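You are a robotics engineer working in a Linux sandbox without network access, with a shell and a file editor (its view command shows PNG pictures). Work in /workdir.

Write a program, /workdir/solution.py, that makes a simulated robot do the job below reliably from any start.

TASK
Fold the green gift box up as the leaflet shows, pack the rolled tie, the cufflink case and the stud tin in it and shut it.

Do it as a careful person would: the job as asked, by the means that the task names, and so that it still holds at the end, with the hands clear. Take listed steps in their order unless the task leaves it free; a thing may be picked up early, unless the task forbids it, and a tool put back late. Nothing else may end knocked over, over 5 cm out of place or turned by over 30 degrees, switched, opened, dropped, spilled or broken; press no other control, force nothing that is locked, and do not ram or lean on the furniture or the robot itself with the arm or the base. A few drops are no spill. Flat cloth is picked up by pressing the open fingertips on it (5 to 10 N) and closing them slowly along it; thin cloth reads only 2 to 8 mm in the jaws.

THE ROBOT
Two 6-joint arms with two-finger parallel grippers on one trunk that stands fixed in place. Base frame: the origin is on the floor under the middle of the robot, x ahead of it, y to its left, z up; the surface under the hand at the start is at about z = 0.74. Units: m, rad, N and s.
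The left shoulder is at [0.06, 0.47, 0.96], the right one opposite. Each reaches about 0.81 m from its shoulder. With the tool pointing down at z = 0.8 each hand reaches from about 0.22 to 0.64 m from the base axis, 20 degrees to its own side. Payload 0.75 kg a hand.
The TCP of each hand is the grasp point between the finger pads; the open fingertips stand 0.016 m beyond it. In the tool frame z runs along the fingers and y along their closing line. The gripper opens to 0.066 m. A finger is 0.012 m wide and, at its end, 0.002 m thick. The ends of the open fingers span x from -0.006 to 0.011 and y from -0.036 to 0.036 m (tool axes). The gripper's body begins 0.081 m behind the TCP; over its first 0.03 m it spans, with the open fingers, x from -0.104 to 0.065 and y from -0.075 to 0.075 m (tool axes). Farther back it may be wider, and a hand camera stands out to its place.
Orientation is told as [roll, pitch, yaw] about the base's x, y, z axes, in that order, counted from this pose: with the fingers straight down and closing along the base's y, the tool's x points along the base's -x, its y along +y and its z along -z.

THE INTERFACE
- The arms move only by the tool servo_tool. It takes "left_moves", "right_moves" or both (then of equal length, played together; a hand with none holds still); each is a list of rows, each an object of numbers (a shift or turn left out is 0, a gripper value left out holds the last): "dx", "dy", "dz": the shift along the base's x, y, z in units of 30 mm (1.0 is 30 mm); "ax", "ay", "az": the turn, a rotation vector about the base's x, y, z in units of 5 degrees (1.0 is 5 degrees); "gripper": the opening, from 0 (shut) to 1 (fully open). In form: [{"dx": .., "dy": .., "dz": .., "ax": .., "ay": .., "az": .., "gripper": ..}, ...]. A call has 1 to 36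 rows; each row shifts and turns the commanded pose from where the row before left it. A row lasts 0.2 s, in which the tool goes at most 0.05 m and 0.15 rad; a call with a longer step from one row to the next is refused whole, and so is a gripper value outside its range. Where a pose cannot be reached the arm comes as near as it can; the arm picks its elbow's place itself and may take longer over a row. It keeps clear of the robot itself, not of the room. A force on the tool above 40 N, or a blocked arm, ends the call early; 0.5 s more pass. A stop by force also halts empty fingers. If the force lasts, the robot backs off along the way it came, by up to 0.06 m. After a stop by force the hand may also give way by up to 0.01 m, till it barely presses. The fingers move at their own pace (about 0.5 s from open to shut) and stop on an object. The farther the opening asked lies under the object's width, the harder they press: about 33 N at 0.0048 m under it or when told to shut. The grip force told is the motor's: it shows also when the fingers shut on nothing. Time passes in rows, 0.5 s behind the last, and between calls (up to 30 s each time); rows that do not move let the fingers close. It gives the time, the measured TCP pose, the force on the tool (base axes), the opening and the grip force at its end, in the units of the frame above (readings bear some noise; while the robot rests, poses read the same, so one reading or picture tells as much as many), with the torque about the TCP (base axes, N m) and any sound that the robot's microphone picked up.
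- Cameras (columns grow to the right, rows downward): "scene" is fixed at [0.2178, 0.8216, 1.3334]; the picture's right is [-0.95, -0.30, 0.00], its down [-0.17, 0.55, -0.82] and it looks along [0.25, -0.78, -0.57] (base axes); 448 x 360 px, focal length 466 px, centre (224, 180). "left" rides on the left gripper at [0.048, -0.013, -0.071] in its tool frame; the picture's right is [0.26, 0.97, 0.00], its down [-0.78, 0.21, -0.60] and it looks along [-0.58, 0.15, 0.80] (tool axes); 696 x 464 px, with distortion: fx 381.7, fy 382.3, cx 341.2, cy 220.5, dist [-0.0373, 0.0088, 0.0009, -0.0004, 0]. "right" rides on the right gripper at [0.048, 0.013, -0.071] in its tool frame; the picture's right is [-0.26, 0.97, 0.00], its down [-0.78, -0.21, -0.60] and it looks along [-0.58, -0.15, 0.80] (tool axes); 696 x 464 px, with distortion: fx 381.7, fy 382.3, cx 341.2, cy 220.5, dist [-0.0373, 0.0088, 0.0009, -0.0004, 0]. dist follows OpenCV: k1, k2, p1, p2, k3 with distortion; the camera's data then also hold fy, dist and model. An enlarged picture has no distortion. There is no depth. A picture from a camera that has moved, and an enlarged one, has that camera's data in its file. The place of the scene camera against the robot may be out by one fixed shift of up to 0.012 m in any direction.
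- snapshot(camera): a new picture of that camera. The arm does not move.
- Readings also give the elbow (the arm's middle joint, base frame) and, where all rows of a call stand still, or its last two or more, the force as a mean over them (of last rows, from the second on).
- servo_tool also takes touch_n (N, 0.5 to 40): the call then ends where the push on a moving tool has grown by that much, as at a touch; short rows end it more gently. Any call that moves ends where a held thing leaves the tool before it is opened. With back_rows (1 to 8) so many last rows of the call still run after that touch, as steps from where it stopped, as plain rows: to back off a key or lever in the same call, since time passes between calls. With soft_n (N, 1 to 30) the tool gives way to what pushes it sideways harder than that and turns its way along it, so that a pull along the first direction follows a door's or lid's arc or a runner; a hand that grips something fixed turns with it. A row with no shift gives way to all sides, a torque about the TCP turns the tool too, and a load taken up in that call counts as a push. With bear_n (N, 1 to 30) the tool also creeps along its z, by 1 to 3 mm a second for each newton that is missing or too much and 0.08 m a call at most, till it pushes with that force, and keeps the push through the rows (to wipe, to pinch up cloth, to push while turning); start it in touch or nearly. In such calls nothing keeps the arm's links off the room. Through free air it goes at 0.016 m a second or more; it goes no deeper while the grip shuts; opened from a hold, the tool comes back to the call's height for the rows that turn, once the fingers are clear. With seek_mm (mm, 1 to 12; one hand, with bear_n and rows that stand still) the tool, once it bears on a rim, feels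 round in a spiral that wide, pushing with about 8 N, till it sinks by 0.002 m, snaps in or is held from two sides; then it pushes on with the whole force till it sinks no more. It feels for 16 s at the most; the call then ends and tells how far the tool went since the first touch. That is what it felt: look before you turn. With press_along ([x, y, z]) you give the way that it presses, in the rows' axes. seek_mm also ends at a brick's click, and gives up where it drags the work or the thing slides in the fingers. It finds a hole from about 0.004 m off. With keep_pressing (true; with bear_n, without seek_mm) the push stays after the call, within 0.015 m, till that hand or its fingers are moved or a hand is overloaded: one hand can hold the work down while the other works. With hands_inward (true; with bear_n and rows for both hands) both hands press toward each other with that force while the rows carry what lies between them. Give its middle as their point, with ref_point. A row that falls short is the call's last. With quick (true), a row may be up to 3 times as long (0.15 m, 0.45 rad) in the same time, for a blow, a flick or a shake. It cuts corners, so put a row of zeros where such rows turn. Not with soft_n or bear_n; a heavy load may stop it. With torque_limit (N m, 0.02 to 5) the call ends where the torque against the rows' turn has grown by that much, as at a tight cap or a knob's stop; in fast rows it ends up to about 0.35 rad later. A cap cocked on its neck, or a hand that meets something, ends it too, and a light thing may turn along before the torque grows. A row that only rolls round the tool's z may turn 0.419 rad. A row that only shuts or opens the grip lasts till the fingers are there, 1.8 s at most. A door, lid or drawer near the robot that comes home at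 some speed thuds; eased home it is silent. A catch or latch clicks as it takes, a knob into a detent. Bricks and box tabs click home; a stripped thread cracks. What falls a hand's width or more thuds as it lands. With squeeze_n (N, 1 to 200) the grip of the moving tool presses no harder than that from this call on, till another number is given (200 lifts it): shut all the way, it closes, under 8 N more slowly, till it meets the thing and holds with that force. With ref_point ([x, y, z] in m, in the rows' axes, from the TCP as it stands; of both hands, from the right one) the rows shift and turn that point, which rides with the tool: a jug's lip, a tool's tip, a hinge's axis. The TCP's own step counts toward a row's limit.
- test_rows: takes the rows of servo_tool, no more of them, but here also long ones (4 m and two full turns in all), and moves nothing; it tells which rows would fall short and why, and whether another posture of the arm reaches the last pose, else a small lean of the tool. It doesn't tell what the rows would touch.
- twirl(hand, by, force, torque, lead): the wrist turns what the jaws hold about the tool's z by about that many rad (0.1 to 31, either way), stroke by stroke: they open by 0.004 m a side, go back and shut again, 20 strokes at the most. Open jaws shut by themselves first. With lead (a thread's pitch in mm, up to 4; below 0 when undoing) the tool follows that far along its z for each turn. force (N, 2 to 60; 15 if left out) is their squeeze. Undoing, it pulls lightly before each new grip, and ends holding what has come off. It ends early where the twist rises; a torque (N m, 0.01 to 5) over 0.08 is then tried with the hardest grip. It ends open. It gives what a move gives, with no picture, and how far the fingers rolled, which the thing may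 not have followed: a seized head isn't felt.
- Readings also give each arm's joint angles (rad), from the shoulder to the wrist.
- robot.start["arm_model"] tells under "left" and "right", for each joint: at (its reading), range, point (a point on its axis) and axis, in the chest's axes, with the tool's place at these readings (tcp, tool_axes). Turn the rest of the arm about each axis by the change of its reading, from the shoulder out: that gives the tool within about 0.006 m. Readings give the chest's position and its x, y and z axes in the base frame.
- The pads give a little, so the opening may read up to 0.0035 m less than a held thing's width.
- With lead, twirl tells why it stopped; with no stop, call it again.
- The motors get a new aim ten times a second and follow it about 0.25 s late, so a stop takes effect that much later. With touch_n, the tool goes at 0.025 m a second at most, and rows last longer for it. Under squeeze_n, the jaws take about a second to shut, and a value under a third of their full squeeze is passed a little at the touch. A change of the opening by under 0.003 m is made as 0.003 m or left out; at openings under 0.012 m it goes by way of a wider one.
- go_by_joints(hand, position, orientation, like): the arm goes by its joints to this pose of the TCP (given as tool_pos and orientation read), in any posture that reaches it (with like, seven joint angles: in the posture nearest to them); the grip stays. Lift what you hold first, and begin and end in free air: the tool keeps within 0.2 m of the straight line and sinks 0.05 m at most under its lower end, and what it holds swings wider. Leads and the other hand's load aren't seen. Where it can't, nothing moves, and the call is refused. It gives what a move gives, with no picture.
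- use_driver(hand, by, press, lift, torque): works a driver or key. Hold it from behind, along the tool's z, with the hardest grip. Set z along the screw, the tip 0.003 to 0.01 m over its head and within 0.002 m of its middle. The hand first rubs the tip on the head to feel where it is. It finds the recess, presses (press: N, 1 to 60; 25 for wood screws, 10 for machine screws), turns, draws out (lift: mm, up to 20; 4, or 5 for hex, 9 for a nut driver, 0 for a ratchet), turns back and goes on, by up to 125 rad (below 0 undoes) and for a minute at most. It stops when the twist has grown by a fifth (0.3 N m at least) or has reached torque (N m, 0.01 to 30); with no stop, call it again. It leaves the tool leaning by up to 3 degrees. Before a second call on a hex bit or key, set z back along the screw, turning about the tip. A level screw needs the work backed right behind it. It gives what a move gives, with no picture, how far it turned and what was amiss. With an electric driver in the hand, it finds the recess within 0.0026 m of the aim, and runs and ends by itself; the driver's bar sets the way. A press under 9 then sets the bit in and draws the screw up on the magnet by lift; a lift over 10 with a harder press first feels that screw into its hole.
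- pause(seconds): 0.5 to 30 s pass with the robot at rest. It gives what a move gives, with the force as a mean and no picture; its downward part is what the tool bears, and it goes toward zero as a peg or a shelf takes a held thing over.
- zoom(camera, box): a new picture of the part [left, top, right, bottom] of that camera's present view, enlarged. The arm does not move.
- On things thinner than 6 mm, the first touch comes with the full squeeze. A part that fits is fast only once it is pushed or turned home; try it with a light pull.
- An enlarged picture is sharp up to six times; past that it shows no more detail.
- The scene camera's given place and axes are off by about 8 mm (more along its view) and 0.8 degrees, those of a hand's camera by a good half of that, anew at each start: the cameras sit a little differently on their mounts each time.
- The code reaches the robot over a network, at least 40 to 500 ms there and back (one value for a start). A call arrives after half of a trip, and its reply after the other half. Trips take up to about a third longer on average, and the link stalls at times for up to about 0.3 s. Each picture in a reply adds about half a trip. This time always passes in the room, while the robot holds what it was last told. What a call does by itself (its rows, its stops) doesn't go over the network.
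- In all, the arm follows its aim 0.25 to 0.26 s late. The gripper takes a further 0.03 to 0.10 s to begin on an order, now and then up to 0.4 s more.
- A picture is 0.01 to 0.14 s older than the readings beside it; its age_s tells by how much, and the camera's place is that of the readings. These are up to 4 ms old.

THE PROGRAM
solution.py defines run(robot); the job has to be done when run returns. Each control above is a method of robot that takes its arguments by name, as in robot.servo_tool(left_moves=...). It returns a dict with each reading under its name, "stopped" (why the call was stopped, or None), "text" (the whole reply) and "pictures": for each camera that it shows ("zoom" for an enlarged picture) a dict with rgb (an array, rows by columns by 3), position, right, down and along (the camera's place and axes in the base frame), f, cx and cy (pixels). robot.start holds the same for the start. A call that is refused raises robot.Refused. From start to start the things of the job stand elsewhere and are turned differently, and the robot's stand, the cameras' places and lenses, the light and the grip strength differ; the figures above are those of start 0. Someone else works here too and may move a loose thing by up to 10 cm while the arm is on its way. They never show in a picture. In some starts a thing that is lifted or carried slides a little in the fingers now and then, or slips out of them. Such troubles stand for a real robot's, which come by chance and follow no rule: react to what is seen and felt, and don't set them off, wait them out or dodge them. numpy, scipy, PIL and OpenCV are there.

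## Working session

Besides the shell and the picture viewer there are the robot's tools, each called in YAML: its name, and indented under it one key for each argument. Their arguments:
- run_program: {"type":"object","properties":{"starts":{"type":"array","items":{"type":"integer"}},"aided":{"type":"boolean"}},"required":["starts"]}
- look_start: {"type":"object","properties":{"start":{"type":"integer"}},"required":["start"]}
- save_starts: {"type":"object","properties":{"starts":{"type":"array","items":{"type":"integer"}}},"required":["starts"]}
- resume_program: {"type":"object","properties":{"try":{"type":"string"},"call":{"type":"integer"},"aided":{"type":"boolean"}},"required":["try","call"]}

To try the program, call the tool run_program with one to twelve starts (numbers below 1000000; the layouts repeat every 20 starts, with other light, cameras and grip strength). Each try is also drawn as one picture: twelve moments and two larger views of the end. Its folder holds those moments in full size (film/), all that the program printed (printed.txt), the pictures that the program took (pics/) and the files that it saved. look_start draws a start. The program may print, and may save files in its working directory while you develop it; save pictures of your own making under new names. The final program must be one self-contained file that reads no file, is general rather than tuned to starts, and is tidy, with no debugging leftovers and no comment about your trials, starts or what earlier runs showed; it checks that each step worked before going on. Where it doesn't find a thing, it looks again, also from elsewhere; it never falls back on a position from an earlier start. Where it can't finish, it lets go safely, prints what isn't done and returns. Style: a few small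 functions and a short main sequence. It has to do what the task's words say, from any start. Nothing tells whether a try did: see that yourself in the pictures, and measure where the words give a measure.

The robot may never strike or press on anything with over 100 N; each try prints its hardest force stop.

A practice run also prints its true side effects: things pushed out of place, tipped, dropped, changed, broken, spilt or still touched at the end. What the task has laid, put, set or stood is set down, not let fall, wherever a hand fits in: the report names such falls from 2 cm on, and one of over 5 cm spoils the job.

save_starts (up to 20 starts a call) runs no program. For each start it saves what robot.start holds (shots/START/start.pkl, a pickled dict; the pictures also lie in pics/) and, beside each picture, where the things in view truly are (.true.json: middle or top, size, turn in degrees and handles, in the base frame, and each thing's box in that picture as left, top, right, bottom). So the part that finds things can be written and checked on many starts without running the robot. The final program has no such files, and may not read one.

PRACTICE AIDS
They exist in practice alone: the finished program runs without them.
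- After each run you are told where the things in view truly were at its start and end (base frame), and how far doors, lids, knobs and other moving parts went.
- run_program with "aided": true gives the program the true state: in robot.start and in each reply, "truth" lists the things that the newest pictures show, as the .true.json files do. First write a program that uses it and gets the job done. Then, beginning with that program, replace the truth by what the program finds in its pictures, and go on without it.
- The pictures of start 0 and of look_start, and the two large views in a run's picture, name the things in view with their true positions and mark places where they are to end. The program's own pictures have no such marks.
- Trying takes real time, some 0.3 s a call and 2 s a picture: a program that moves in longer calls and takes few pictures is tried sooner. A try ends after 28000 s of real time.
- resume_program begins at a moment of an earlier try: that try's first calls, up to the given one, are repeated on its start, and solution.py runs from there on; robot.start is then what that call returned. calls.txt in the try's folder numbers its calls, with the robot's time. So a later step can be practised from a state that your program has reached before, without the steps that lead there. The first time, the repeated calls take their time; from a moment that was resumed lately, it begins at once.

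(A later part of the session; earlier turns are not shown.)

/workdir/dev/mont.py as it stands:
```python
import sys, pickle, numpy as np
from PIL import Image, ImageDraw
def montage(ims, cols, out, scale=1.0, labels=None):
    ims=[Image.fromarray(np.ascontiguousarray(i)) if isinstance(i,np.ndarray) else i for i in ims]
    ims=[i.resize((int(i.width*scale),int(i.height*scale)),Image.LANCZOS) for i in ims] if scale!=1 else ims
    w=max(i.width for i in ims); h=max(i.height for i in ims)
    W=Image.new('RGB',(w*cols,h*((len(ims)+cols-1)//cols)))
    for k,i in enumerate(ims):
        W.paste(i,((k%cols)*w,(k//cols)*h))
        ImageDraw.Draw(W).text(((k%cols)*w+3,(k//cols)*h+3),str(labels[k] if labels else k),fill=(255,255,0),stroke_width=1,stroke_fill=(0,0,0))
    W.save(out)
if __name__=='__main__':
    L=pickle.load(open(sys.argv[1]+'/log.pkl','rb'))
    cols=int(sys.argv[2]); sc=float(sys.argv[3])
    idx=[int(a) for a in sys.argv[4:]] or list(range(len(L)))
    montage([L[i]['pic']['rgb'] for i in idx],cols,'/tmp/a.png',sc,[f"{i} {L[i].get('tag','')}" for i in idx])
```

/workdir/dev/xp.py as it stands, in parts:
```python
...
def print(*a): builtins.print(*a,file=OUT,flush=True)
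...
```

```bash
cd /workdir; cat dev/card.py; cat dev/clear.py; cat dev/lib0.py; cat dev/pnp.py
```

```text
import cv2
import numpy as np
from scipy.spatial.transform import Rotation as Rot

THICK = 3.0


def mirrored(half):
    return half + [(-u, v) for u, v in half[::-1]]


def blank_panels():
    """name: (parent, a point of the crease, the way from the crease to the free edge, convex outline)"""
    panels = {
        'floor': (None, (0, 0), (0, 1), mirrored([(91.5, -81.5), (91.5, 81.5)])),
        'front': ('floor', (0, -81.5), (0, -1), mirrored([(91.5, -129.7), (91.5, -81.5)])),
        'top': ('front', (0, -129.7), (0, -1), mirrored([(88.5, -136.5), (88.5, -129.7)])),
        'inner': ('top', (0, -136.5), (0, -1), mirrored([(85.6, -183.2), (88.5, -136.5)])),
        'back': ('floor', (0, 81.5), (0, 1), mirrored([(91.5, 81.5), (91.5, 129.5)])),
        'lid': ('back', (0, 129.5), (0, 1), mirrored([(87.5, 129.5), (87.5, 282.8)])),
        'flap': ('lid', (0, 282.8), (0, 1), mirrored([(82, 282.8), (70.3, 322.2)]))}
    for s, n in ((-1, '-'), (1, '+')):
        for name, parent, point, way, outline in (
                ('side', 'floor', (91.5, 0), (1, 0), [(91.5, -80), (139.5, -80), (139.5, 78.3), (91.5, 78.3)]),
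                ('fear', 'side' + n, (0, -78.3), (0, -1), [(94.7, -78.3), (94.7, -138.8), (127.4, -138.8), (137.5, -119), (137.5, -78.3)]),
                ('bear', 'side' + n, (0, 78.3), (0, 1), [(94.7, 78.3), (94.7, 133), (127.5, 133), (137.5, 113), (137.5, 78.3)]),
                ('wing', 'lid', (86.9, 0), (1, 0), [(86.9, 135), (98.6, 139.1), (110, 150), (119.3, 164.4), (126.8, 179.5), (126.8, 260.6), (86.9, 276)]),
                ('tab', 'inner', (0, -183.2), (0, -1), [(32, -183.2), (34, -186.1), (65, -186.1), (67, -183.2)])):
            panels[name + n] = (parent, (s * point[0], point[1]), (s * way[0], way[1]), [(s * u, v) for u, v in outline])
    return panels


PANELS = blank_panels()
NAMES = list(PANELS)


def turn(vector):
    return Rot.from_rotvec(vector).as_matrix()


def panel_frames(angles):
    """Where each panel is in the box frame (mm), as (R, t) applied to its flat place."""
    frames = {None: (np.eye(3), np.zeros(3))}
    for (name, (parent, point, way, _)), angle in zip(PANELS.items(), angles):
        R = turn(np.cross([*way, 0], [0, 0, 1]) * np.radians(angle))
        hinge = np.array([*point, THICK / 2])
        Rp, tp = frames[parent]
        frames[name] = (Rp @ R, Rp @ (hinge - R @ hinge) + tp)
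    return frames


def slab(outline):
    pts = np.array(outline, float)
    n = (np.roll(pts, -1, 0) - pts) @ np.array([[0, -1], [1, 0]])
    n *= (np.sign(((pts - pts.mean(0)) * n).sum(1)) / np.linalg.norm(n, axis=1))[:, None]
    return np.vstack([np.c_[n, 0 * n[:, 0]], [0, 0, 1], [0, 0, -1]]), np.r_[(n * pts).sum(1), THICK, 0]


SLABS = [slab(p[3]) for p in PANELS.values()]


def cast(frames, origin, rays):
    """Depth along each ray to the card, the panel and the face that it meets there."""
    depth, which, face = np.full(len(rays), np.inf), np.full(len(rays), -1), np.zeros(len(rays), int)
    for i, (normals, offsets) in enumerate(SLABS):
        R, t = frames[NAMES[i]]
        rate = rays @ R @ normals.T + 1e-12
        at = (offsets + 0.15 - normals @ (R.T @ (origin - t))) / rate
        entering = np.where(rate < 0, at, -np.inf)
        near, far = entering.max(1), np.where(rate > 0, at, np.inf).min(1)
        hit = (near < far) & (near > 0) & (near < depth)
        depth[hit], which[hit], face[hit] = near[hit], i, (entering.argmax(1) - len(offsets))[hit]
    return depth, which, face


def rim_samples(spacing=4.0):
    out = []
    for i, (_, _, _, outline) in enumerate(PANELS.values()):
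        pts = np.array(outline, float)
        for a, b in zip(pts, np.roll(pts, -1, 0)):
            length = np.linalg.norm(b - a)
            n = int(length / spacing)
            out += [[i, *(a + (b - a) * (k + 0.5) / n), z, *(b - a) / length, 0] for k in range(n) for z in (0, THICK)]
    out = np.array(out)
    return out[:, 0].astype(int), out[:, 1:4], out[:, 4:]


RIM_PANEL, RIM_POINT, RIM_ALONG = rim_samples()


def placed(frames, panel, points):
    R, t = (np.array([frames[n][k] for n in NAMES]) for k in (0, 1))
    return np.einsum('nij,nj->ni', R[panel], points) + t[panel]


class Photo:
    """An undistorted, white-balanced picture."""

    def __init__(self, pic):
        self.K = np.array([[pic['f'], 0, pic['cx'] - OFF], [0, pic.get('fy', pic['f']), pic['cy'] - OFF], [0, 0, 1]])
        rgb = np.asarray(pic['rgb'])
        if 'dist' in pic:
            rgb = cv2.undistort(rgb, self.K, np.array(pic['dist'], float))
        self.raw = rgb
        rgb = cv2.GaussianBlur(rgb.astype(np.float32), (0, 0), 0.8)
        low = rgb.min(2)
        pale = (low > 0.75 * np.percentile(low, 98)) & (low > 0.7 * rgb.max(2))
        white = np.median(rgb[pale], 0) if pale.sum() > 500 else np.full(3, 200.0)
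        self.rgb = rgb / white.astype(np.float32)
        r, g, b = np.moveaxis(self.rgb, 2, 0)
        self.green = (g - r) / (g + r + 0.1)
        axes = np.array([pic['right'], pic['down'], pic['along']]).T
        self.given = (Rot.from_matrix(axes).as_matrix(), 1000 * np.array(pic['position']))

    def pixels(self, camera, points):
        c = (points - camera[1]) @ camera[0]
        return (c / np.maximum(c[:, 2:], 1.0) @ self.K.T)[:, :2]

    def rays(self, camera, pixels):
        return np.c_[pixels, np.ones(len(pixels))] @ np.linalg.inv(self.K).T @ camera[0].T

    def sample(self, image, px):
        return cv2.remap(image, px[..., 0].astype(np.float32), px[..., 1].astype(np.float32), cv2.INTER_LINEAR)


OFF = 0.5


def match_outline(photo, camera, frames, reach):
    """Rim samples on the model's outline, each with the picture's edge next to it and that edge's normal."""
    points = placed(frames, RIM_PANEL, RIM_POINT)
    px = photo.pixels(camera, points)
    depth = (points - camera[1]) @ camera[0][:, 2]
    size = np.array(photo.green.shape[::-1])
    ids = np.flatnonzero((depth > 30) & (px > 4).all(1) & (px < size - 5).all(1))
    px = px[ids]
    along = photo.pixels(camera, placed(frames, RIM_PANEL[ids], RIM_POINT[ids] + RIM_ALONG[ids])) - px
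    normal = along[:, ::-1] * [1, -1] / (np.linalg.norm(along, axis=1)[:, None] + 1e-9)
    scale = photo.K[0, 0] / depth[ids]
    on = {d: cast(frames, camera[1], photo.rays(camera, px + normal * d * scale[:, None]))[1] >= 0 for d in (-4, -0.35, 0.35, 4)}
    outward = (on[-0.35] & ~on[0.35] & ~on[4]).astype(int) - (on[0.35] & ~on[-0.35] & ~on[-4])
    keep = outward != 0
    ids, px, normal, scale = ids[keep], px[keep], (normal * outward[:, None])[keep], scale[keep]
    if not len(ids):
        return ids, px, normal, 0
    steps = np.arange(-reach - 20, reach + 6, dtype=float)
    line = px[:, None] + normal[:, None] * steps[:, None]
    red, green = np.log(photo.sample(photo.rgb[..., 0], line) + 0.1), photo.sample(photo.green, line)
    k = np.arange(20, 20 + 2 * reach + 1)
    slope = red[:, 2:] - red[:, :-2]
    peak = (slope[:, k - 1] >= slope[:, k - 2]) & (slope[:, k - 1] > slope[:, k])
    behind = k[None] - np.clip(THICK * scale + 3, 3, 20).astype(int)[:, None]
    card = np.maximum(np.take_along_axis(green, behind, 1), green[:, k - 3]) > 0.1
    good = peak & card & (green[:, k + 3] < 0.06) & (red[:, k + 2] - red[:, k - 2] > 0.25) & (red[:, k + 3] > np.log(0.5))
    best = k[np.where(good, np.abs(steps[k]), np.inf).argmin(1)]
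    a, b, c = (slope[np.arange(len(ids)), best + d] for d in (-2, -1, 0))
    shift = steps[best] + np.clip(0.5 * (a - c) / (a - 2 * b + c - 1e-9), -0.5, 0.5)
    found = good.any(1)
    return ids[found], (px + normal * shift[:, None])[found], normal[found], len(ids)
"""dev: clearances of the hands (point clouds)"""
import numpy as np
from scipy.spatial import cKDTree
from card import PANELS, NAMES, panel_frames, SLABS
def box(x0,x1,y0,y1,s0,s1,d=7):
    g=[np.linspace(a,b,int(abs(b-a)/d)+2) for a,b in ((x0,x1),(y0,y1),(16-s0,16-s1))]
    P=np.stack(np.meshgrid(*g),-1).reshape(-1,3); return P[((P==P.min(0))|(P==P.max(0))).any(1)]
BODY={'rail':box(-20,20,-75,75,90,112),'cam':box(20,65,-22,22,90,110),'d405':box(-104,-50,-21,21,113,147),'body':box(-35,35,-35,35,112,230,10)}
def cloud(w,s0=0):
    F=[]
    for s in np.arange(s0,88,6.):
        k=min(s,68)/68
        for x in np.linspace(-5.5-21.5*k,5.5+24.5*k,5):
            for y in (w/2+5*(s>62),w/2+1.5+23*min(s,55)/55): F+=[(x,y,16-s),(x,-y,16-s)]
    parts={'finger':np.array(F),**BODY}
    return np.vstack(list(parts.values())),np.concatenate([[k]*len(v) for k,v in parts.items()])
def card_gap(P,angles,skip=()):
    fr=panel_frames([angles.get(n,0) for n in NAMES]); best=(1e9,'',0)
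    for n,(N,off) in zip(NAMES,SLABS):
        if n in skip: continue
        R,t=fr[n]; d=(((P-t)@R)@N.T-off).max(1); i=d.argmin()
        if d[i]<best[0]: best=(d[i],n,i)
    return best
def report(poses,o,B,angles,skip=()):
    """poses: side -> (R,p,w)"""
    out={}; W={}
    for side,(R,p,w) in poses.items():
        P,L=cloud(w,42); P=P@R.T+p; W[side]=P,L
        d,n,i=card_gap((P-o)@B,angles,skip); out[side[0]+'-card']=(d,f'{L[i]}/{n}')
        d=np.maximum(P[:,0]-180,P[:,2]-833); i=d.argmin(); out[side[0]+'-plate']=(d[i],L[i])
        foot=np.where(P[:,1]>-95,np.minimum(488+0.21*(P[:,1]+85),np.where(P[:,1]>50,512-0.05*(P[:,1]-60),1e3)),1e3)
        d=foot+0.6*(P[:,2]-740)-P[:,0]; i=d.argmin(); out[side[0]+'-leaf']=(d[i],L[i])
    d,j=cKDTree(W['left'][0]).query(W['right'][0]); i=d.argmin(); out['hands']=(d[i],f"{W['left'][1][j[i]]}/{W['right'][1][i]}")
    return out
import numpy as np, pickle, cv2
from scipy.spatial.transform import Rotation as Rot
R0 = np.diag([-1.0, 1.0, -1.0])
def rpy(o): return Rot.from_euler('xyz', o).as_matrix() @ R0
def deg(r, p, y): return rpy(np.radians([r, p, y]))
LOG = []; OUT = []; QUIET = True
class Arms:
    def __init__(s, robot):
        s.robot = robot; s.r = robot.start
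        s.cmd = {h: s.pose(h) for h in ('left', 'right')}
    def pose(s, h): return np.array(s.r[h + '_tool_pos']), rpy(s.r[h + '_orientation'])
    def rows(s, h, p, R, n, grip=None):
        p0, Ra = s.cmd[h]
        d = (np.asarray(p) - p0) / n / 0.03; w = np.degrees(Rot.from_matrix(R @ Ra.T).as_rotvec()) / n / 5
        row = dict(dx=d[0], dy=d[1], dz=d[2], ax=w[0], ay=w[1], az=w[2])
        if grip is not None: row['gripper'] = grip
        s.cmd[h] = (np.array(p, float), R)
        return [{k: float(v) for k, v in row.items()}] * n
    def go(s, h, p, R=None, grip=None, step=0.03, tag='', **kw):
        R = s.cmd[h][1] if R is None else R
        n = int(max(1, np.ceil(np.linalg.norm(np.asarray(p) - s.cmd[h][0]) / step), np.ceil(Rot.from_matrix(R @ s.cmd[h][1].T).magnitude() / 0.12)))
        s.r = s.robot.servo_tool(**{h + '_moves': s.rows(h, p, R, n, grip)}, **kw)
        s.show(h, tag)
    def show(s, h, tag=''):
        p, R = s.pose(h)
        (OUT.append if QUIET else print)(' '.join(map(str, (tag, h, 't', s.r['time'], 'cmd', np.round(s.cmd[h][0], 4), 'err mm', np.round((p - s.cmd[h][0]) * 1000, 1), 'deg', np.round(np.degrees(Rot.from_matrix(R @ s.cmd[h][1].T).as_rotvec()), 1), 'F', s.r[h + '_wrist_force'], 'w', s.r[h+'_gripper_width'], s.r['stopped'] or ''))))
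    def snap(s, cam, box=None):
        r = s.robot.snapshot(camera=cam) if box is None else s.robot.zoom(camera=cam, box=box)
        pic = r['pictures'][cam if box is None else 'zoom']
        LOG.append(dict(cam=cam, pic=pic, cmd=dict(s.cmd), r={k: v for k, v in s.r.items() if k != 'pictures'}, truth=r.get('truth')))
        return r
def dump(): pickle.dump(LOG, open('log.pkl', 'wb')); open('out.txt', 'w').write('\n'.join(OUT))
def truth(r):
    return {t['name'].replace('green gift box', '').strip() or 'box': t for t in r.get('truth') or []}
SHORT = {'left side':'LS','right side':'RS','left front ear':'LFe','right front ear':'RFe','left back ear':'LBe','right back ear':'RBe','front wall':'FW','wall top':'WT','inner wall':'IW','back wall':'BW','lid':'Lid','left lid wing':'LW','right lid wing':'RW','lid flap':'Fl'}
def tr(r):
    T = truth(r); s = ''
    if 'box' in T: s = f"box {T['box']['centre']} {T['box']['yaw']} tilt {T['box']['tilt']} "
    return s + ' '.join(f"{v}={T[k]['now']}" for k, v in SHORT.items() if k in T and abs(T[k]['now']) > 0.5)
def frame(r):
    b = truth(r)['box']; a = np.radians(b['yaw'])
    return np.array([b['centre'][0], b['centre'][1], 0.74]), Rot.from_euler('z', a).as_matrix()
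def proj(pic, X):
    d = np.asarray(X) - pic['position']
    return np.array([pic['cx'] + pic['f'] * d @ pic['right'] / (d @ pic['along']), pic['cy'] + pic['f'] * d @ pic['down'] / (d @ pic['along'])])
def look(A, X, w=45):
    c = proj(A.robot.start['pictures']['scene'] if not hasattr(A, 'sc') else A.sc, X)
    x0 = int(np.clip(c[0] - w * 1.245, 0, 448 - 2.49 * w)); y0 = int(np.clip(c[1] - w, 0, 360 - 2 * w))
    return A.snap('scene', [x0, y0, int(x0 + 2.49 * w), y0 + 2 * w])
import sys, pickle; sys.path.insert(0,'dev')
from card import *
import card
from mont import montage
def inbox(cam,pose):
    Rb=turn([0,0,pose[2]]); return Rb.T@cam[0], Rb.T@(cam[1]-np.array([pose[0]*1000,pose[1]*1000,740]))
def fit(ph,cam0,angles=None,reaches=(50,40,25,15,8,4,3,3)):
    fr=panel_frames(np.zeros(len(NAMES)) if angles is None else angles)
    x=np.zeros(6); C=lambda x:(turn(x[:3])@cam0[0],cam0[1]+x[3:]); sd=np.array([.05]*3+[10]*3)
    for reach in reaches:
        ids,px,n,tot=match_outline(ph,C(x),fr,reach)
        if len(ids)<10: return None
        X=placed(fr,RIM_PANEL[ids],RIM_POINT[ids])
        f=lambda x:((ph.pixels(C(x),X)-px)*n).sum(1)
        for it in range(4):
            r=f(x); J=np.stack([(f(x+np.eye(6)[k]*sd*1e-3)-r)/1e-3 for k in range(6)],1)
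            s=max(reach/5,0.5); w=1/(1+(r/s)**2)/s**2/4
            H=J.T@(J*w[:,None])+np.eye(6); x=x-np.linalg.solve(H,J.T@(w*r)+x/sd)*sd
    return C(x),ids,px,n,f(x),np.sqrt(np.diag(np.linalg.inv(H)))*sd
def overlay(ph,cam,fr,px=None):
    im=ph.raw.copy(); pts=placed(fr,RIM_PANEL,RIM_POINT); q=ph.pixels(cam,pts)
    d=cast(fr,cam[1],pts-cam[1])[0]
    for p in q[d>0.985]:
        if abs(p).max()<2000: cv2.circle(im,(int(round(p[0])),int(round(p[1]))),0,(255,0,255),-1)
    if px is not None:
        for p in px: cv2.circle(im,(int(round(p[0])),int(round(p[1]))),1,(255,255,0),-1)
    return im
if __name__=='__main__':
    P=np.load('dev/true_poses.npy')[18]; out={}
    for run in ('011_start18','011_start38'):
        L=pickle.load(open(f'runs/{run}/log.pkl','rb')); ims=[]; out[run]=[]
        for i,l in enumerate(L):
            ph=Photo(l['pic']); c0=inbox(ph.given,P); res=fit(ph,c0); out[run].append(res)
            if res is None: print(i,'fail'); continue
            cam,ids,px,n,r,sd=res
            if i%6==0: print(i,l['cam'],len(ids),'rms %.2f mean %.2f'%(r.std(),r.mean()),np.round(np.degrees(Rot.from_matrix(cam[0]@c0[0].T).as_rotvec()),1),np.round(cam[1]-c0[1],1),np.round(sd[3:],1))
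            if i%6==0 or i>53: ims.append(overlay(ph,cam,panel_frames(np.zeros(len(NAMES))),px))
        print(run,'rms',np.round([o[4].std() for o in out[run] if o],2))
        montage(ims[:12],4,f'/tmp/{"a" if run[-2]=="1" else "b"}.png',0.7)
    pickle.dump(out,open('dev/pnp011.pkl','wb'))
```

```bash
cd /workdir; for r in 041 042 043 044 049 050 051 052 053 054 057 058 062; do d=$(ls -d runs/${r}_* | head -1); echo "=== $d"; cat $d/solution.py | cut -c1-260; done
```

```text
=== runs/041_start18
import sys,os; sys.path.insert(0,'/workdir/dev')
from fold3 import *
def run(robot):
    r=Job(robot); L,R=r.left,r.right
    r.crease(L,'side+',48,V,(330,55,0),(10,(-25,-8)),(55,(-10,-55)),165)
    r.crease(R,'side-',48,-V,(384,50,6),(-50,(45,-35)),(-55,(20,55)),165,verbose=True); r.snap('scene','',r.W(0,0,0),70)
    r.bring(350,40,0); r.home(R); r.pin(L,(0,180)); r.ear('fear-',verbose=True); r.ear('fear+'); r.unpin(L)
    r.home(L); r.pin(R,(0,-150)); r.ear('bear-'); r.ear('bear+'); r.unpin(R)
    r.home(R); r.home(L); r.snap('scene','',r.W(0,0,0),70)
    r.dump()
=== runs/042_start18
import sys,os; sys.path.insert(0,'/workdir/dev')
from fold3 import *
def run(robot):
    r=Job(robot); L,R=r.left,r.right
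    r.crease(L,'side+',48,V,(330,55,0),(10,(-30,-10)),(58,(-10,-60)),165)
    r.crease(R,'side-',48,-V,(384,50,6),(-50,(45,-35)),(-58,(20,58)),165,verbose=True)
    r.bring(350,40,0); r.home(R); r.pin(L,(0,180)); r.ear('fear-'); r.ear('fear+'); r.unpin(L)
    r.home(L); r.pin(R,(0,-160)); r.ear('bear-'); r.ear('bear+'); r.unpin(R)
    r.home(R); r.home(L); r.snap('scene','',r.W(0,0,0),70)
    r.dump()
=== runs/043_start18
import sys,os; sys.path.insert(0,'/workdir/dev')
from fold3 import *
def run(robot):
    r=Job(robot); L,R=r.left,r.right
    r.note('start')
    r.pry(R,'front',0,101.7,U,(0,40),S=10,f=7,top=35,verbose=True)
    r.snap('scene','',r.W(0,-70,40),45)
    r.sweep(R,'front',0,101.7,100,U,(0,40),verbose=True)
    r.snap('scene','',r.W(0,-70,40),45)
    r.roll()
    r.home(R); r.home(L); r.snap('scene','',r.W(0,0,0),70)
    r.dump()
=== runs/044_start18
import sys,os; sys.path.insert(0,'/workdir/dev')
from fold4 import *
def run(robot):
    r=Job(robot); L,R=r.left,r.right
    r.bring(350,0,0); r.home(L)
    r.strip(R,'front',101.7,U,(0,60),verbose=True)
    r.snap('scene','',r.W(0,-70,40),45)
    r.roll()
    r.home(R); r.home(L); r.snap('scene','',r.W(0,0,0),70)
    r.dump()
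=== runs/049_start18
import sys,os; sys.path.insert(0,'/workdir/dev')
from fold5 import *
def run(robot):
    r=Job(robot); L,R=r.left,r.right
    r.home(L)
    for i in range(3):
        if r.strip(): break
        r.home(L)
    r.wrench()
    r.tuck([(50,62,2,.08,.03),(70,68,3,.15,.08),(84,75,4,.18,.1),(87,85,6,.2,.15),(89,93,12,.2,.3),(90,97,22,.2,.42),(90,97,35,.2,.38),(90,95,50,.2,.33),(90,95,68,.2,.28)],snaps=(2,4,6,8))
    r.home(R); r.home(L); r.snap('scene','',r.W(0,0,0),50)
    r.dump()
=== runs/050_start18
import sys,os; sys.path.insert(0,'/workdir/dev')
from fold5 import *
def run(robot):
    r=Job(robot); L,R=r.left,r.right
    r.home(L)
    for i in range(3):
        if r.strip(): break
        r.home(L)
    r.wrench()
    press=[(87,62,6,.2,.18),(88,78,8,.2,.27)]
    r.tuck([(50,42,2,.1,.05),(70,46,3,.17,.08),(86,50,4,.2,.1)]+press+[(86,50,4,.2,.1)]+press+[(89,90,12,.2,.3),(90,97,22,.2,.42),(90,97,35,.2,.38),(90,95,50,.2,.33),(90,95,68,.2,.28)],snaps=(2,4,8,12))
    r.home(R); r.home(L); r.snap('scene','',r.W(0,0,0),50)
    r.dump()
=== runs/051_start18
import sys,os; sys.path.insert(0,'/workdir/dev')
from fold5 import *
def run(robot):
    r=Job(robot); L,R=r.left,r.right; v=r.B[:,1]; R.grip=R.width; L.grip=0
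    r.say(R,'start')
    r.follow(R,[(tool(v),r.W(0,-75,14+TIP),R.width)],pace=4); r.say(R,'placed')
    for f in (10,14,18,24,32):
        R.grip=0; r.follow(R,[(tool(v),r.W(0,-78,14+TIP),0)],pace=0.5,squeeze_n=f); r.clasp(R,0); r.say(R,f'squeezed {f}'); print([l for l in r.reply['text'].split('\n') if 'lick' in l or 'ound' in l], [k for k in r.reply if 'sound' in k])
        if R.width<11: break
    r.snap('scene','',r.W(0,-70,40),35)
    r.clasp(R,50); r.say(R,'opened'); r.unpin(R); r.unpin(L)
    r.home(R); r.home(L); r.note('end'); r.snap('scene','',r.W(0,0,0),50)
    r.dump()
=== runs/052_start18
import sys,os; sys.path.insert(0,'/workdir/dev')
from fold5 import *
def run(robot):
    r=Job(robot); L,R=r.left,r.right; u,v,_=r.B.T; R.grip=R.width; L.grip=0
    Q=tool(-u); P=lambda z:(Q,r.W(0,-77.5,z+TIP),0)
    r.reach(R,*P(62))
    for f in (6,11,16,20):
        r.follow(R,[P(51)],pace=2,push=-UP*f); r.say(R,f'press {f}'); print(r.reply['text'].split('\n')[0][:200], [k for k in r.reply if not k.startswith(('left','right','chest'))])
    r.unpin(R); r.say(R,'off')
    r.home(R); r.note('end'); r.snap('scene','',r.W(0,0,0),50)
    r.dump()
=== runs/053_start18
import sys,os; sys.path.insert(0,'/workdir/dev')
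from fold5 import *
def run(robot):
    r=Job(robot); L,R=r.left,r.right; u,v,_=r.B.T; R.grip=R.width; L.grip=0
    Q=leaning(v,15)@tool(u); r.reach(L,Q,r.W(35,-5,50),66); r.zoom('left',[190,120,490,320]); r.reach(L,Q,r.W(0,100,150),66); r.home(L)
    Q=tool(v); P=lambda z,w:(Q,r.W(0,-78,z+TIP),w)
    r.reach(R,*P(12,30))
    def sounds(): return [l for l in r.reply['text'].split('\n') if 'lick' in l or 'ound' in l]
    for f in (18,30,12,8,5,3):
        r.clasp(R,0,squeeze_n=f); r.say(R,f'squeeze {f} {sounds()}')
    r.follow(R,[P(8,0)],pace=2,push=-UP*12); r.say(R,f'down {sounds()}')
    r.clasp(R,30); r.say(R,'open'); r.unpin(R); r.home(R); r.frame()
    Q=leaning(v,15)@tool(u); r.reach(L,Q,r.W(35,-5,50),66); r.zoom('left',[190,120,490,320]); r.reach(L,Q,r.W(0,100,150),66); r.home(L)
    r.note('end')
    r.dump()
=== runs/054_start18
import sys,os; sys.path.insert(0,'/workdir/dev')
from fold6 import *
def run(robot):
    r=Job(robot); L,R=r.left,r.right; u,v,_=r.B.T; R.grip=R.width; L.grip=L.width
    Q=tool(v); P=lambda z,w:(Q,r.W(0,-77.5,z+TIP),w)
    r.reach(R,*P(58,0))
    for N in (12,24):
        r.follow(R,[P(50,0)],pace=2,push=-UP*N,squeeze_n=10); r.say(R,f'press {N}')
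    print(r.reply['text'][-300:])
    r.unpin(R); r.note('pressed')
    r.carry(378,-80,0); r.home(R)
    for name,along,Lg,facing,pin in (('wing+',245,39.9,V,(-10,160)),('wing-',245,39.9,V,(20,160)),('flap',0,39.4,U,(0,160))):
        for i in range(3):
            if r.ang(TRUE[name])<3: r.nick(L,name,225 if name!='flap' else 0,Lg,facing,f=14)
        r.note('nicked')
        if r.ang(TRUE[name])>=3: r.sweep(L,name,along,Lg,172,facing,pin,lean=30,S=11,extra=9,verbose=True)
        r.home(R); print('calls',r.calls)
    r.home(L); r.note('end')
    r.dump()
=== runs/057_start18
import sys,os; sys.path.insert(0,'/workdir/dev')
from fold6 import *
def run(robot):
    r=Job(robot); L,R=r.left,r.right; u,v,_=r.B.T; R.grip=R.width; L.grip=L.width
    r.carry(335,-10,0); r.pin(R,(0,-15),lean=20)
    r.plough(1); r.plough(-1); r.unpin(R); r.home(L)
    r.look(); r.pin(R,(10,25),lean=35)
    r.hoist((10,20,30,40,50))
    r.snap('scene','',r.W(0,80,80),60)
    r.unpin(R); r.home(R); r.home(L); r.note('end')
    r.dump()
=== runs/058_start18
import sys,os; sys.path.insert(0,'/workdir/dev')
from fold6 import *
def run(robot):
    r=Job(robot); L,R=r.left,r.right; u,v,_=r.B.T; R.grip=R.width; L.grip=L.width
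    r.carry(335,30,0); r.grab()
    r.shut((25,40,60,75,90),(10,20,30,40,50,60,70,75,80,85,90))
    Q,p=L.pose(); r.follow(L,[(Q,p,66)],pace=3,push=-UP*15); r.say(L,'pressed'); r.snap('scene','',r.W(0,0,60),50)
    r.unpin(L); r.say(L,'up'); r.home(L); r.note('end'); r.snap('scene','',r.W(0,0,60),50)
    r.dump()
=== runs/062_start18
import sys,os; sys.path.insert(0,'/workdir/dev')
from fold6 import *
def run(robot):
    r=Job(robot); L,R=r.left,r.right; R.grip=R.width; L.grip=L.width
    r.nick(L,'flap',0,39.4,U,f=14); r.sweep(L,'flap',0,39.4,105,U,(0,160),lean=30,S=11); r.home(L)
    r.carry(340,-10,0); r.pinv((0,-15),3,22,15)
    r.plough(1); r.plough(-1); r.unpin(R); r.home(L)
    r.pinv((0,8),3,20,20); r.hoist((25,55))
    r.lift_lid(); u,v,_=r.B.T; r.follow(L,[r.corner(60,8,16),r.corner(35,5,10,25)],pace=10); r.note('raised'); r.unpin(R); r.home(R); r.home(L); print('calls',r.calls)
    r.pinv((0,-78.5),51,35,15); u,v,_=r.B.T
    Qr=leaning(-v,30)@tool(v); F=lambda vv,z:(Qr,r.W(0,vv,z)-Qr@[0,0,TIP],0)
    r.lift_lid()
    for st in ((90,10,135),(90,25,118),(90,42,105)): r.follow(L,[r.face(*st)],pace=6); r.say(L,st)
    r.follow(R,[F(-85,60),F(-115,66)],pace=6); r.say(R,'aside')
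    for st in ((90,55,100),(89,71,100)): r.follow(L,[r.face(*st)],pace=6); r.say(L,st)
    r.snap('scene','',r.W(0,-30,60),40)
    for p in ((-95,65),(-82,58),(-68,55)): r.follow(R,[F(*p)],pace=3); r.say(R,p)
    r.snap('scene','',r.W(0,-30,60),40)
    r.follow(L,[r.face(87,82,100)],pace=3,push=-UP*3); r.say(L,'80')
    r.follow(R,[F(-95,60),F(-120,110)],pace=6); r.say(R,'away')
    r.follow(L,[r.face(88,92,100)],pace=3,push=-UP*2); r.say(L,'90'); r.snap('scene','',r.W(0,-30,60),40)
    r.follow(L,[r.face(88,80,100)],pace=3); r.say(L,'up'); r.follow(L,[r.face(88,50,100)],pace=5); r.say(L,'up'); r.note('shut'); r.snap('scene','',r.W(0,-30,60),40)
    r.robot.pause(seconds=30); r.snap('scene','',r.W(0,-30,60),40); r.note('later')
    r.dump()
```

```bash
cd /workdir; cat dev/lay.py; python3 dev/lay.py; ls shots shots/0 shots/0/pics; cat dev/mont.py; cat dev/show.sh; cat dev/bundle.py; python3 -c "
import pickle
s=pickle.load(open('shots/0/start.pkl','rb'))
print(s.keys())
for k,p in s['pictures'].items(): print(k,{a:(b if a!='rgb' else b.shape) for a,b in p.items()})
print(s['arm_model']['left'])
"
```

```text
import sys, json, pickle, numpy as np, cv2
sys.path.insert(0,'dev')
from card import PANELS
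from top import topview
from mont import montage
def things(s):
    T={}
    for c in ['scene','left','right']:
        for t in json.load(open(f'shots/{s}/pics/000_{c}.true.json'))['things']: T[t['name']]=t
    return T
if __name__=='__main__':
    P=np.load('dev/true_poses.npy'); ims=[]; res=0.003
    px=lambda x,y:(int((0.6-y)/res),int((0.85-x)/res))
    for s in range(20):
        S=pickle.load(open(f'shots/{s}/start.pkl','rb')); im=topview(S['pictures']['scene'],0.74,res).copy(); T=things(s)
        a=P[s][2]; R=np.array([[np.cos(a),-np.sin(a)],[np.sin(a),np.cos(a)]])
        for p in PANELS.values():
            cv2.polylines(im,[np.array([px(*(R@np.array(q)/1000+P[s][:2])) for q in p[3]])],True,(255,0,255),1)
        for n,c in (('rolled tie',(255,0,0)),('cufflink case',(0,0,255)),('stud tin',(255,200,0))):
            if n in T: cv2.circle(im,px(*T[n]['centre'][:2]),9,c,2)
        if 'box leaflet' in T:
            t=T['box leaflet']; cv2.polylines(im,[cv2.boxPoints((px(*t['centre'][:2]),(t['size'][1]/res,t['size'][0]/res),-t['yaw'])).astype(int)],True,(0,255,255),1)
        cv2.line(im,px(.18,.6),px(.18,-.6),(255,255,255),1)
        for x in (.3,.4,.5,.6):
            for y in (-.2,0,.2,.4): cv2.circle(im,px(x,y),1,(255,0,0),-1)
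        ims.append(im[20:260,:360])
        print(s,np.round(P[s][:2],2),round(np.degrees(a)),[T[n]['centre'][:2] if n in T else None for n in ('rolled tie','cufflink case','stud tin')],(T['box leaflet']['centre'][:2],T['box leaflet']['yaw']) if 'box leaflet' in T else None)
    montage(ims,5,'/tmp/a.png')
0 [0.41 0.11] 32 [[0.506, -0.207], [0.592, -0.12], [0.28, -0.07]] None
1 [0.32 0.14] -2 [[0.449, -0.098], [0.366, -0.155], [0.349, -0.07]] None
2 [0.44 0.26] -19 [[0.414, -0.131], [0.419, -0.04], [0.318, 0.026]] None
3 [0.3  0.19] 1 [[0.569, -0.054], [0.326, -0.167], [0.325, -0.07]] ([0.602, 0.266], -87.0)
4 [0.44 0.04] 6 [[0.623, -0.142], [0.602, -0.234], [0.436, -0.218]] None
5 [0.31 0.11] 1 [[0.408, -0.127], [0.324, -0.125], [0.499, 0.069]] None
6 [0.47 0.12] -1 [[0.324, -0.146], [0.642, -0.108], [0.308, -0.042]] None
7 [0.31 0.13] 23 [None, [0.369, -0.104], [0.291, -0.112]] None
8 [0.26 0.2 ] -16 [[0.433, -0.012], [0.282, -0.244], [0.274, -0.05]] ([0.673, 0.247], -82.0)
9 [0.46 0.11] -7 [[0.639, -0.176], [0.596, -0.091], [0.397, -0.125]] None
10 [0.29 0.05] 15 [[0.419, -0.175], [0.298, -0.247], [0.474, -0.268]] ([0.662, 0.074], -104.0)
11 [0.26 0.07] -1 [[0.438, -0.127], [0.336, -0.206], [0.425, -0.255]] ([0.626, 0.1], -102.0)
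12 [0.43 0.25] -34 [[0.535, -0.144], [0.521, 0.031], [0.383, -0.005]] None
13 [0.37 0.2 ] -5 [[0.296, -0.081], [0.533, -0.142], [0.428, -0.067]] None
14 [0.41 0.2 ] 12 [[0.4, -0.277], [0.321, -0.09], [0.525, -0.029]] None
15 [0.36 0.12] -4 [[0.285, -0.236], [0.443, -0.204], [0.591, -0.056]] None
16 [0.44 0.07] 25 [[0.393, -0.344], [0.594, -0.264], [0.505, -0.241]] None
17 [0.42 0.06] -27 [[0.582, -0.137], [0.634, -0.302], [0.429, -0.207]] None
18 [0.39 0.01] -13 [[0.572, -0.323], [0.317, -0.36], [0.565, -0.128]] None
19 [ 0.46 -0.01] 13 [[0.535, -0.237], [0.411, -0.302], [0.282, -0.234]] None
shots:
0
1
10
11
12
13
14
15
16
17
18
19
2
3
4
5
6
7
8
9

shots/0:
pics
start.pkl

shots/0/pics:
000_left.json
000_left.png
000_left.true.json
000_right.json
000_right.png
000_right.true.json
000_scene.json
000_scene.png
000_scene.true.json
import sys, pickle, numpy as np
from PIL import Image, ImageDraw
def montage(ims, cols, out, scale=1.0, labels=None):
    ims=[Image.fromarray(np.ascontiguousarray(i)) if isinstance(i,np.ndarray) else i for i in ims]
    ims=[i.resize((int(i.width*scale),int(i.height*scale)),Image.LANCZOS) for i in ims] if scale!=1 else ims
    w=max(i.width for i in ims); h=max(i.height for i in ims)
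    W=Image.new('RGB',(w*cols,h*((len(ims)+cols-1)//cols)))
    for k,i in enumerate(ims):
        W.paste(i,((k%cols)*w,(k//cols)*h))
        ImageDraw.Draw(W).text(((k%cols)*w+3,(k//cols)*h+3),str(labels[k] if labels else k),fill=(255,255,0),stroke_width=1,stroke_fill=(0,0,0))
    W.save(out)
if __name__=='__main__':
    L=pickle.load(open(sys.argv[1]+'/log.pkl','rb'))
    cols=int(sys.argv[2]); sc=float(sys.argv[3])
    idx=[int(a) for a in sys.argv[4:]] or list(range(len(L)))
    montage([L[i]['pic']['rgb'] for i in idx],cols,'/tmp/a.png',sc,[f"{i} {L[i].get('tag','')}" for i in idx])
cat /workdir/runs/$1*/out.txt | sed 's/stopped in row.*measured one/STOPPED/; s/tilt 0//; s/box \[\([0-9.-]*\), \([0-9.-]*\), 0.74[0-9]\]/[\1 \2]/; s/  */ /g' | sed "${2:-}" | cut -c1-${3:-220}
import sys, pickle; sys.path.insert(0,'dev')
from card import *
out=pickle.load(open('dev/pnp011.pkl','rb'))
fr=panel_frames(np.zeros(len(NAMES)))
# edge id per sample
key={}; EK=[]; ET=[]; EN=[]
for i,p,al in zip(RIM_PANEL,RIM_POINT,RIM_ALONG):
    pts=np.array(PANELS[NAMES[i]][3],float); best=None
    for j,(a,b) in enumerate(zip(pts,np.roll(pts,-1,0))):
        t=(p[:2]-a)@(b-a)/((b-a)@(b-a)); d=np.linalg.norm(a+t*(b-a)-p[:2])
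        if d<1e-6 and 0<t<1: best=(a,b,t,j)
    a,b,t,j=best; A=(abs(a[0]),a[1]);Bq=(abs(b[0]),b[1])
    if A>Bq: A,Bq,t=Bq,A,1-t
    k=(NAMES[i].strip('+-'),A,Bq); EK.append(key.setdefault(k,len(key))); ET.append(t if A!=Bq else .5); EN.append(SLABS[i][0][j])
EK=np.array(EK);ET=np.array(ET);EN=np.array(EN); m=2*len(key)+5
H=np.eye(m)/1.0; g=np.zeros(m); cnt=np.zeros(len(key))
H[-5:,-5:]=np.eye(5)*1e-2
for run,res in out.items():
    L=pickle.load(open(f'runs/{run}/log.pkl','rb'))
    for l,o in zip(L,res):
        if o is None or l['cam']=='scene': continue
        ph=Photo(l['pic']); cam,ids,px,n,r,_=o; X=RIM_POINT[ids]
        f=lambda cam,X:((ph.pixels(cam,X)-px)*n).sum(1)
        Jc=np.stack([(f((turn(np.eye(3)[k]*1e-4)@cam[0],cam[1]),X)-r)/1e-4 for k in range(3)]+[(f((cam[0],cam[1]+np.eye(3)[k]*.01),X)-r)/.01 for k in range(3)],1)
        de=(f(cam,X+EN[ids]*.01)-r)/.01; J=np.zeros((len(ids),m))
        J[np.arange(len(ids)),2*EK[ids]]=de*(1-ET[ids]); J[np.arange(len(ids)),2*EK[ids]+1]=de*ET[ids]
        J[:,-1]=((px-ph.K[:2,2])*n).sum(1)*0.01; J[:,-2]=n[:,0]; J[:,-3]=n[:,1]; J[:,-4]=1
        J[:,-5]=(f(cam,X+np.c_[0*X[:,:2],X[:,2]>1]*.01)-r)/.01
        w=1/np.sqrt(1+(r/.7)**2); Jc*=w[:,None];J*=w[:,None];r=r*w
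        Pj=np.eye(len(ids))-Jc@np.linalg.pinv(Jc); H+=J.T@Pj@J; g+=J.T@Pj@r; np.add.at(cnt,EK[ids],1)
x=-np.linalg.solve(H,g)
for k,i in key.items():
    if cnt[i]>20: print(k[0],[tuple(map(float,q)) for q in k[1:]],int(cnt[i]),np.round(x[2*i:2*i+2],2))
print('thick, bias px, cy, cx, f%',np.round(x[-5:],2))
dict_keys(['stopped', 'text', 'time', 'left_tool_pos', 'left_orientation', 'left_wrist_force', 'left_torque', 'left_gripper_width', 'left_grip_force', 'left_joint angles', 'left_elbow', 'right_tool_pos', 'right_orientation', 'right_wrist_force', 'right_torque', 'right_gripper_width', 'right_grip_force', 'right_joint angles', 'right_elbow', 'chest position', 'chest axes', 'pictures', 'arm_model'])
scene {'position': array([0.2178, 0.8216, 1.3334]), 'right': array([-0.9528, -0.3035,  0.    ]), 'down': array([-0.1743,  0.5473, -0.8186]), 'along': array([ 0.2485, -0.78  , -0.5744]), 'f': 466.4, 'cx': 224.0, 'cy': 180.0, 'age_s': 0.062, 'rgb': (360, 448, 3)}
right {'position': array([ 0.2852, -0.1085,  1.1046]), 'right': array([ 0.2535,  0.9672, -0.0113]), 'down': array([ 0.7805, -0.1977,  0.593 ]), 'along': array([ 0.5713, -0.1592, -0.8052]), 'f': 381.7, 'cx': 341.2, 'cy': 220.5, 'fy': 382.3, 'dist': array([-0.0373,  0.0088,  0.0009, -0.0004,  0.    ]), 'model': 'radial', 'age_s': 0.03, 'rgb': (464, 696, 3)}
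left {'position': array([0.2882, 0.0975, 1.1078]), 'right': array([-0.2572,  0.9663,  0.0115]), 'down': array([0.7802, 0.2006, 0.5925]), 'along': array([ 0.5702,  0.1614, -0.8056]), 'f': 381.7, 'cx': 341.2, 'cy': 220.5, 'fy': 382.3, 'dist': array([-0.0373,  0.0088,  0.0009, -0.0004,  0.    ]), 'model': 'radial', 'age_s': 0.041, 'rgb': (464, 696, 3)}
{'at': [0.91455, 0.33999, 0.0, 1.18647, 0.00052, 1.62804, 0.91403], 'range': [[-3.05433, 3.05433], [-1.81514, 1.22173], [0.0, 0.0], [0.03491, 3.10669], [-3.05433, 3.05433], [-1.8326, 2.19911], [-3.05433, 3.05433]], 'point': [[0.06, 0.47, -0.048], [0.06, 0.47, 0.0], [0.06, 0.47, 0.0], [0.1553, 0.3462, 0.263], [0.2772, 0.1879, 0.2718], [0.3381, 0.1088, 0.2762], [0.3373, 0.1098, 0.1715]], 'axis': [[0.0, 0.0, -1.0], [0.7923, 0.6101, 0.0], [0.0, 0.0, 0.0], [0.7923, 0.6101, 0.0], [-0.6095, 0.7915, -0.0443], [0.7923, 0.6101, -0.0006], [0.0084, -0.01, 0.9999]], 'slides': [False, False, False, False, False, False, False], 'tcp': [0.3365, 0.1108, 0.0765], 'tool_axes': [[-1.0, -0.0003, 0.0076], [-0.0002, 1.0, 0.01], [-0.0076, 0.01, -0.9999]]}
```

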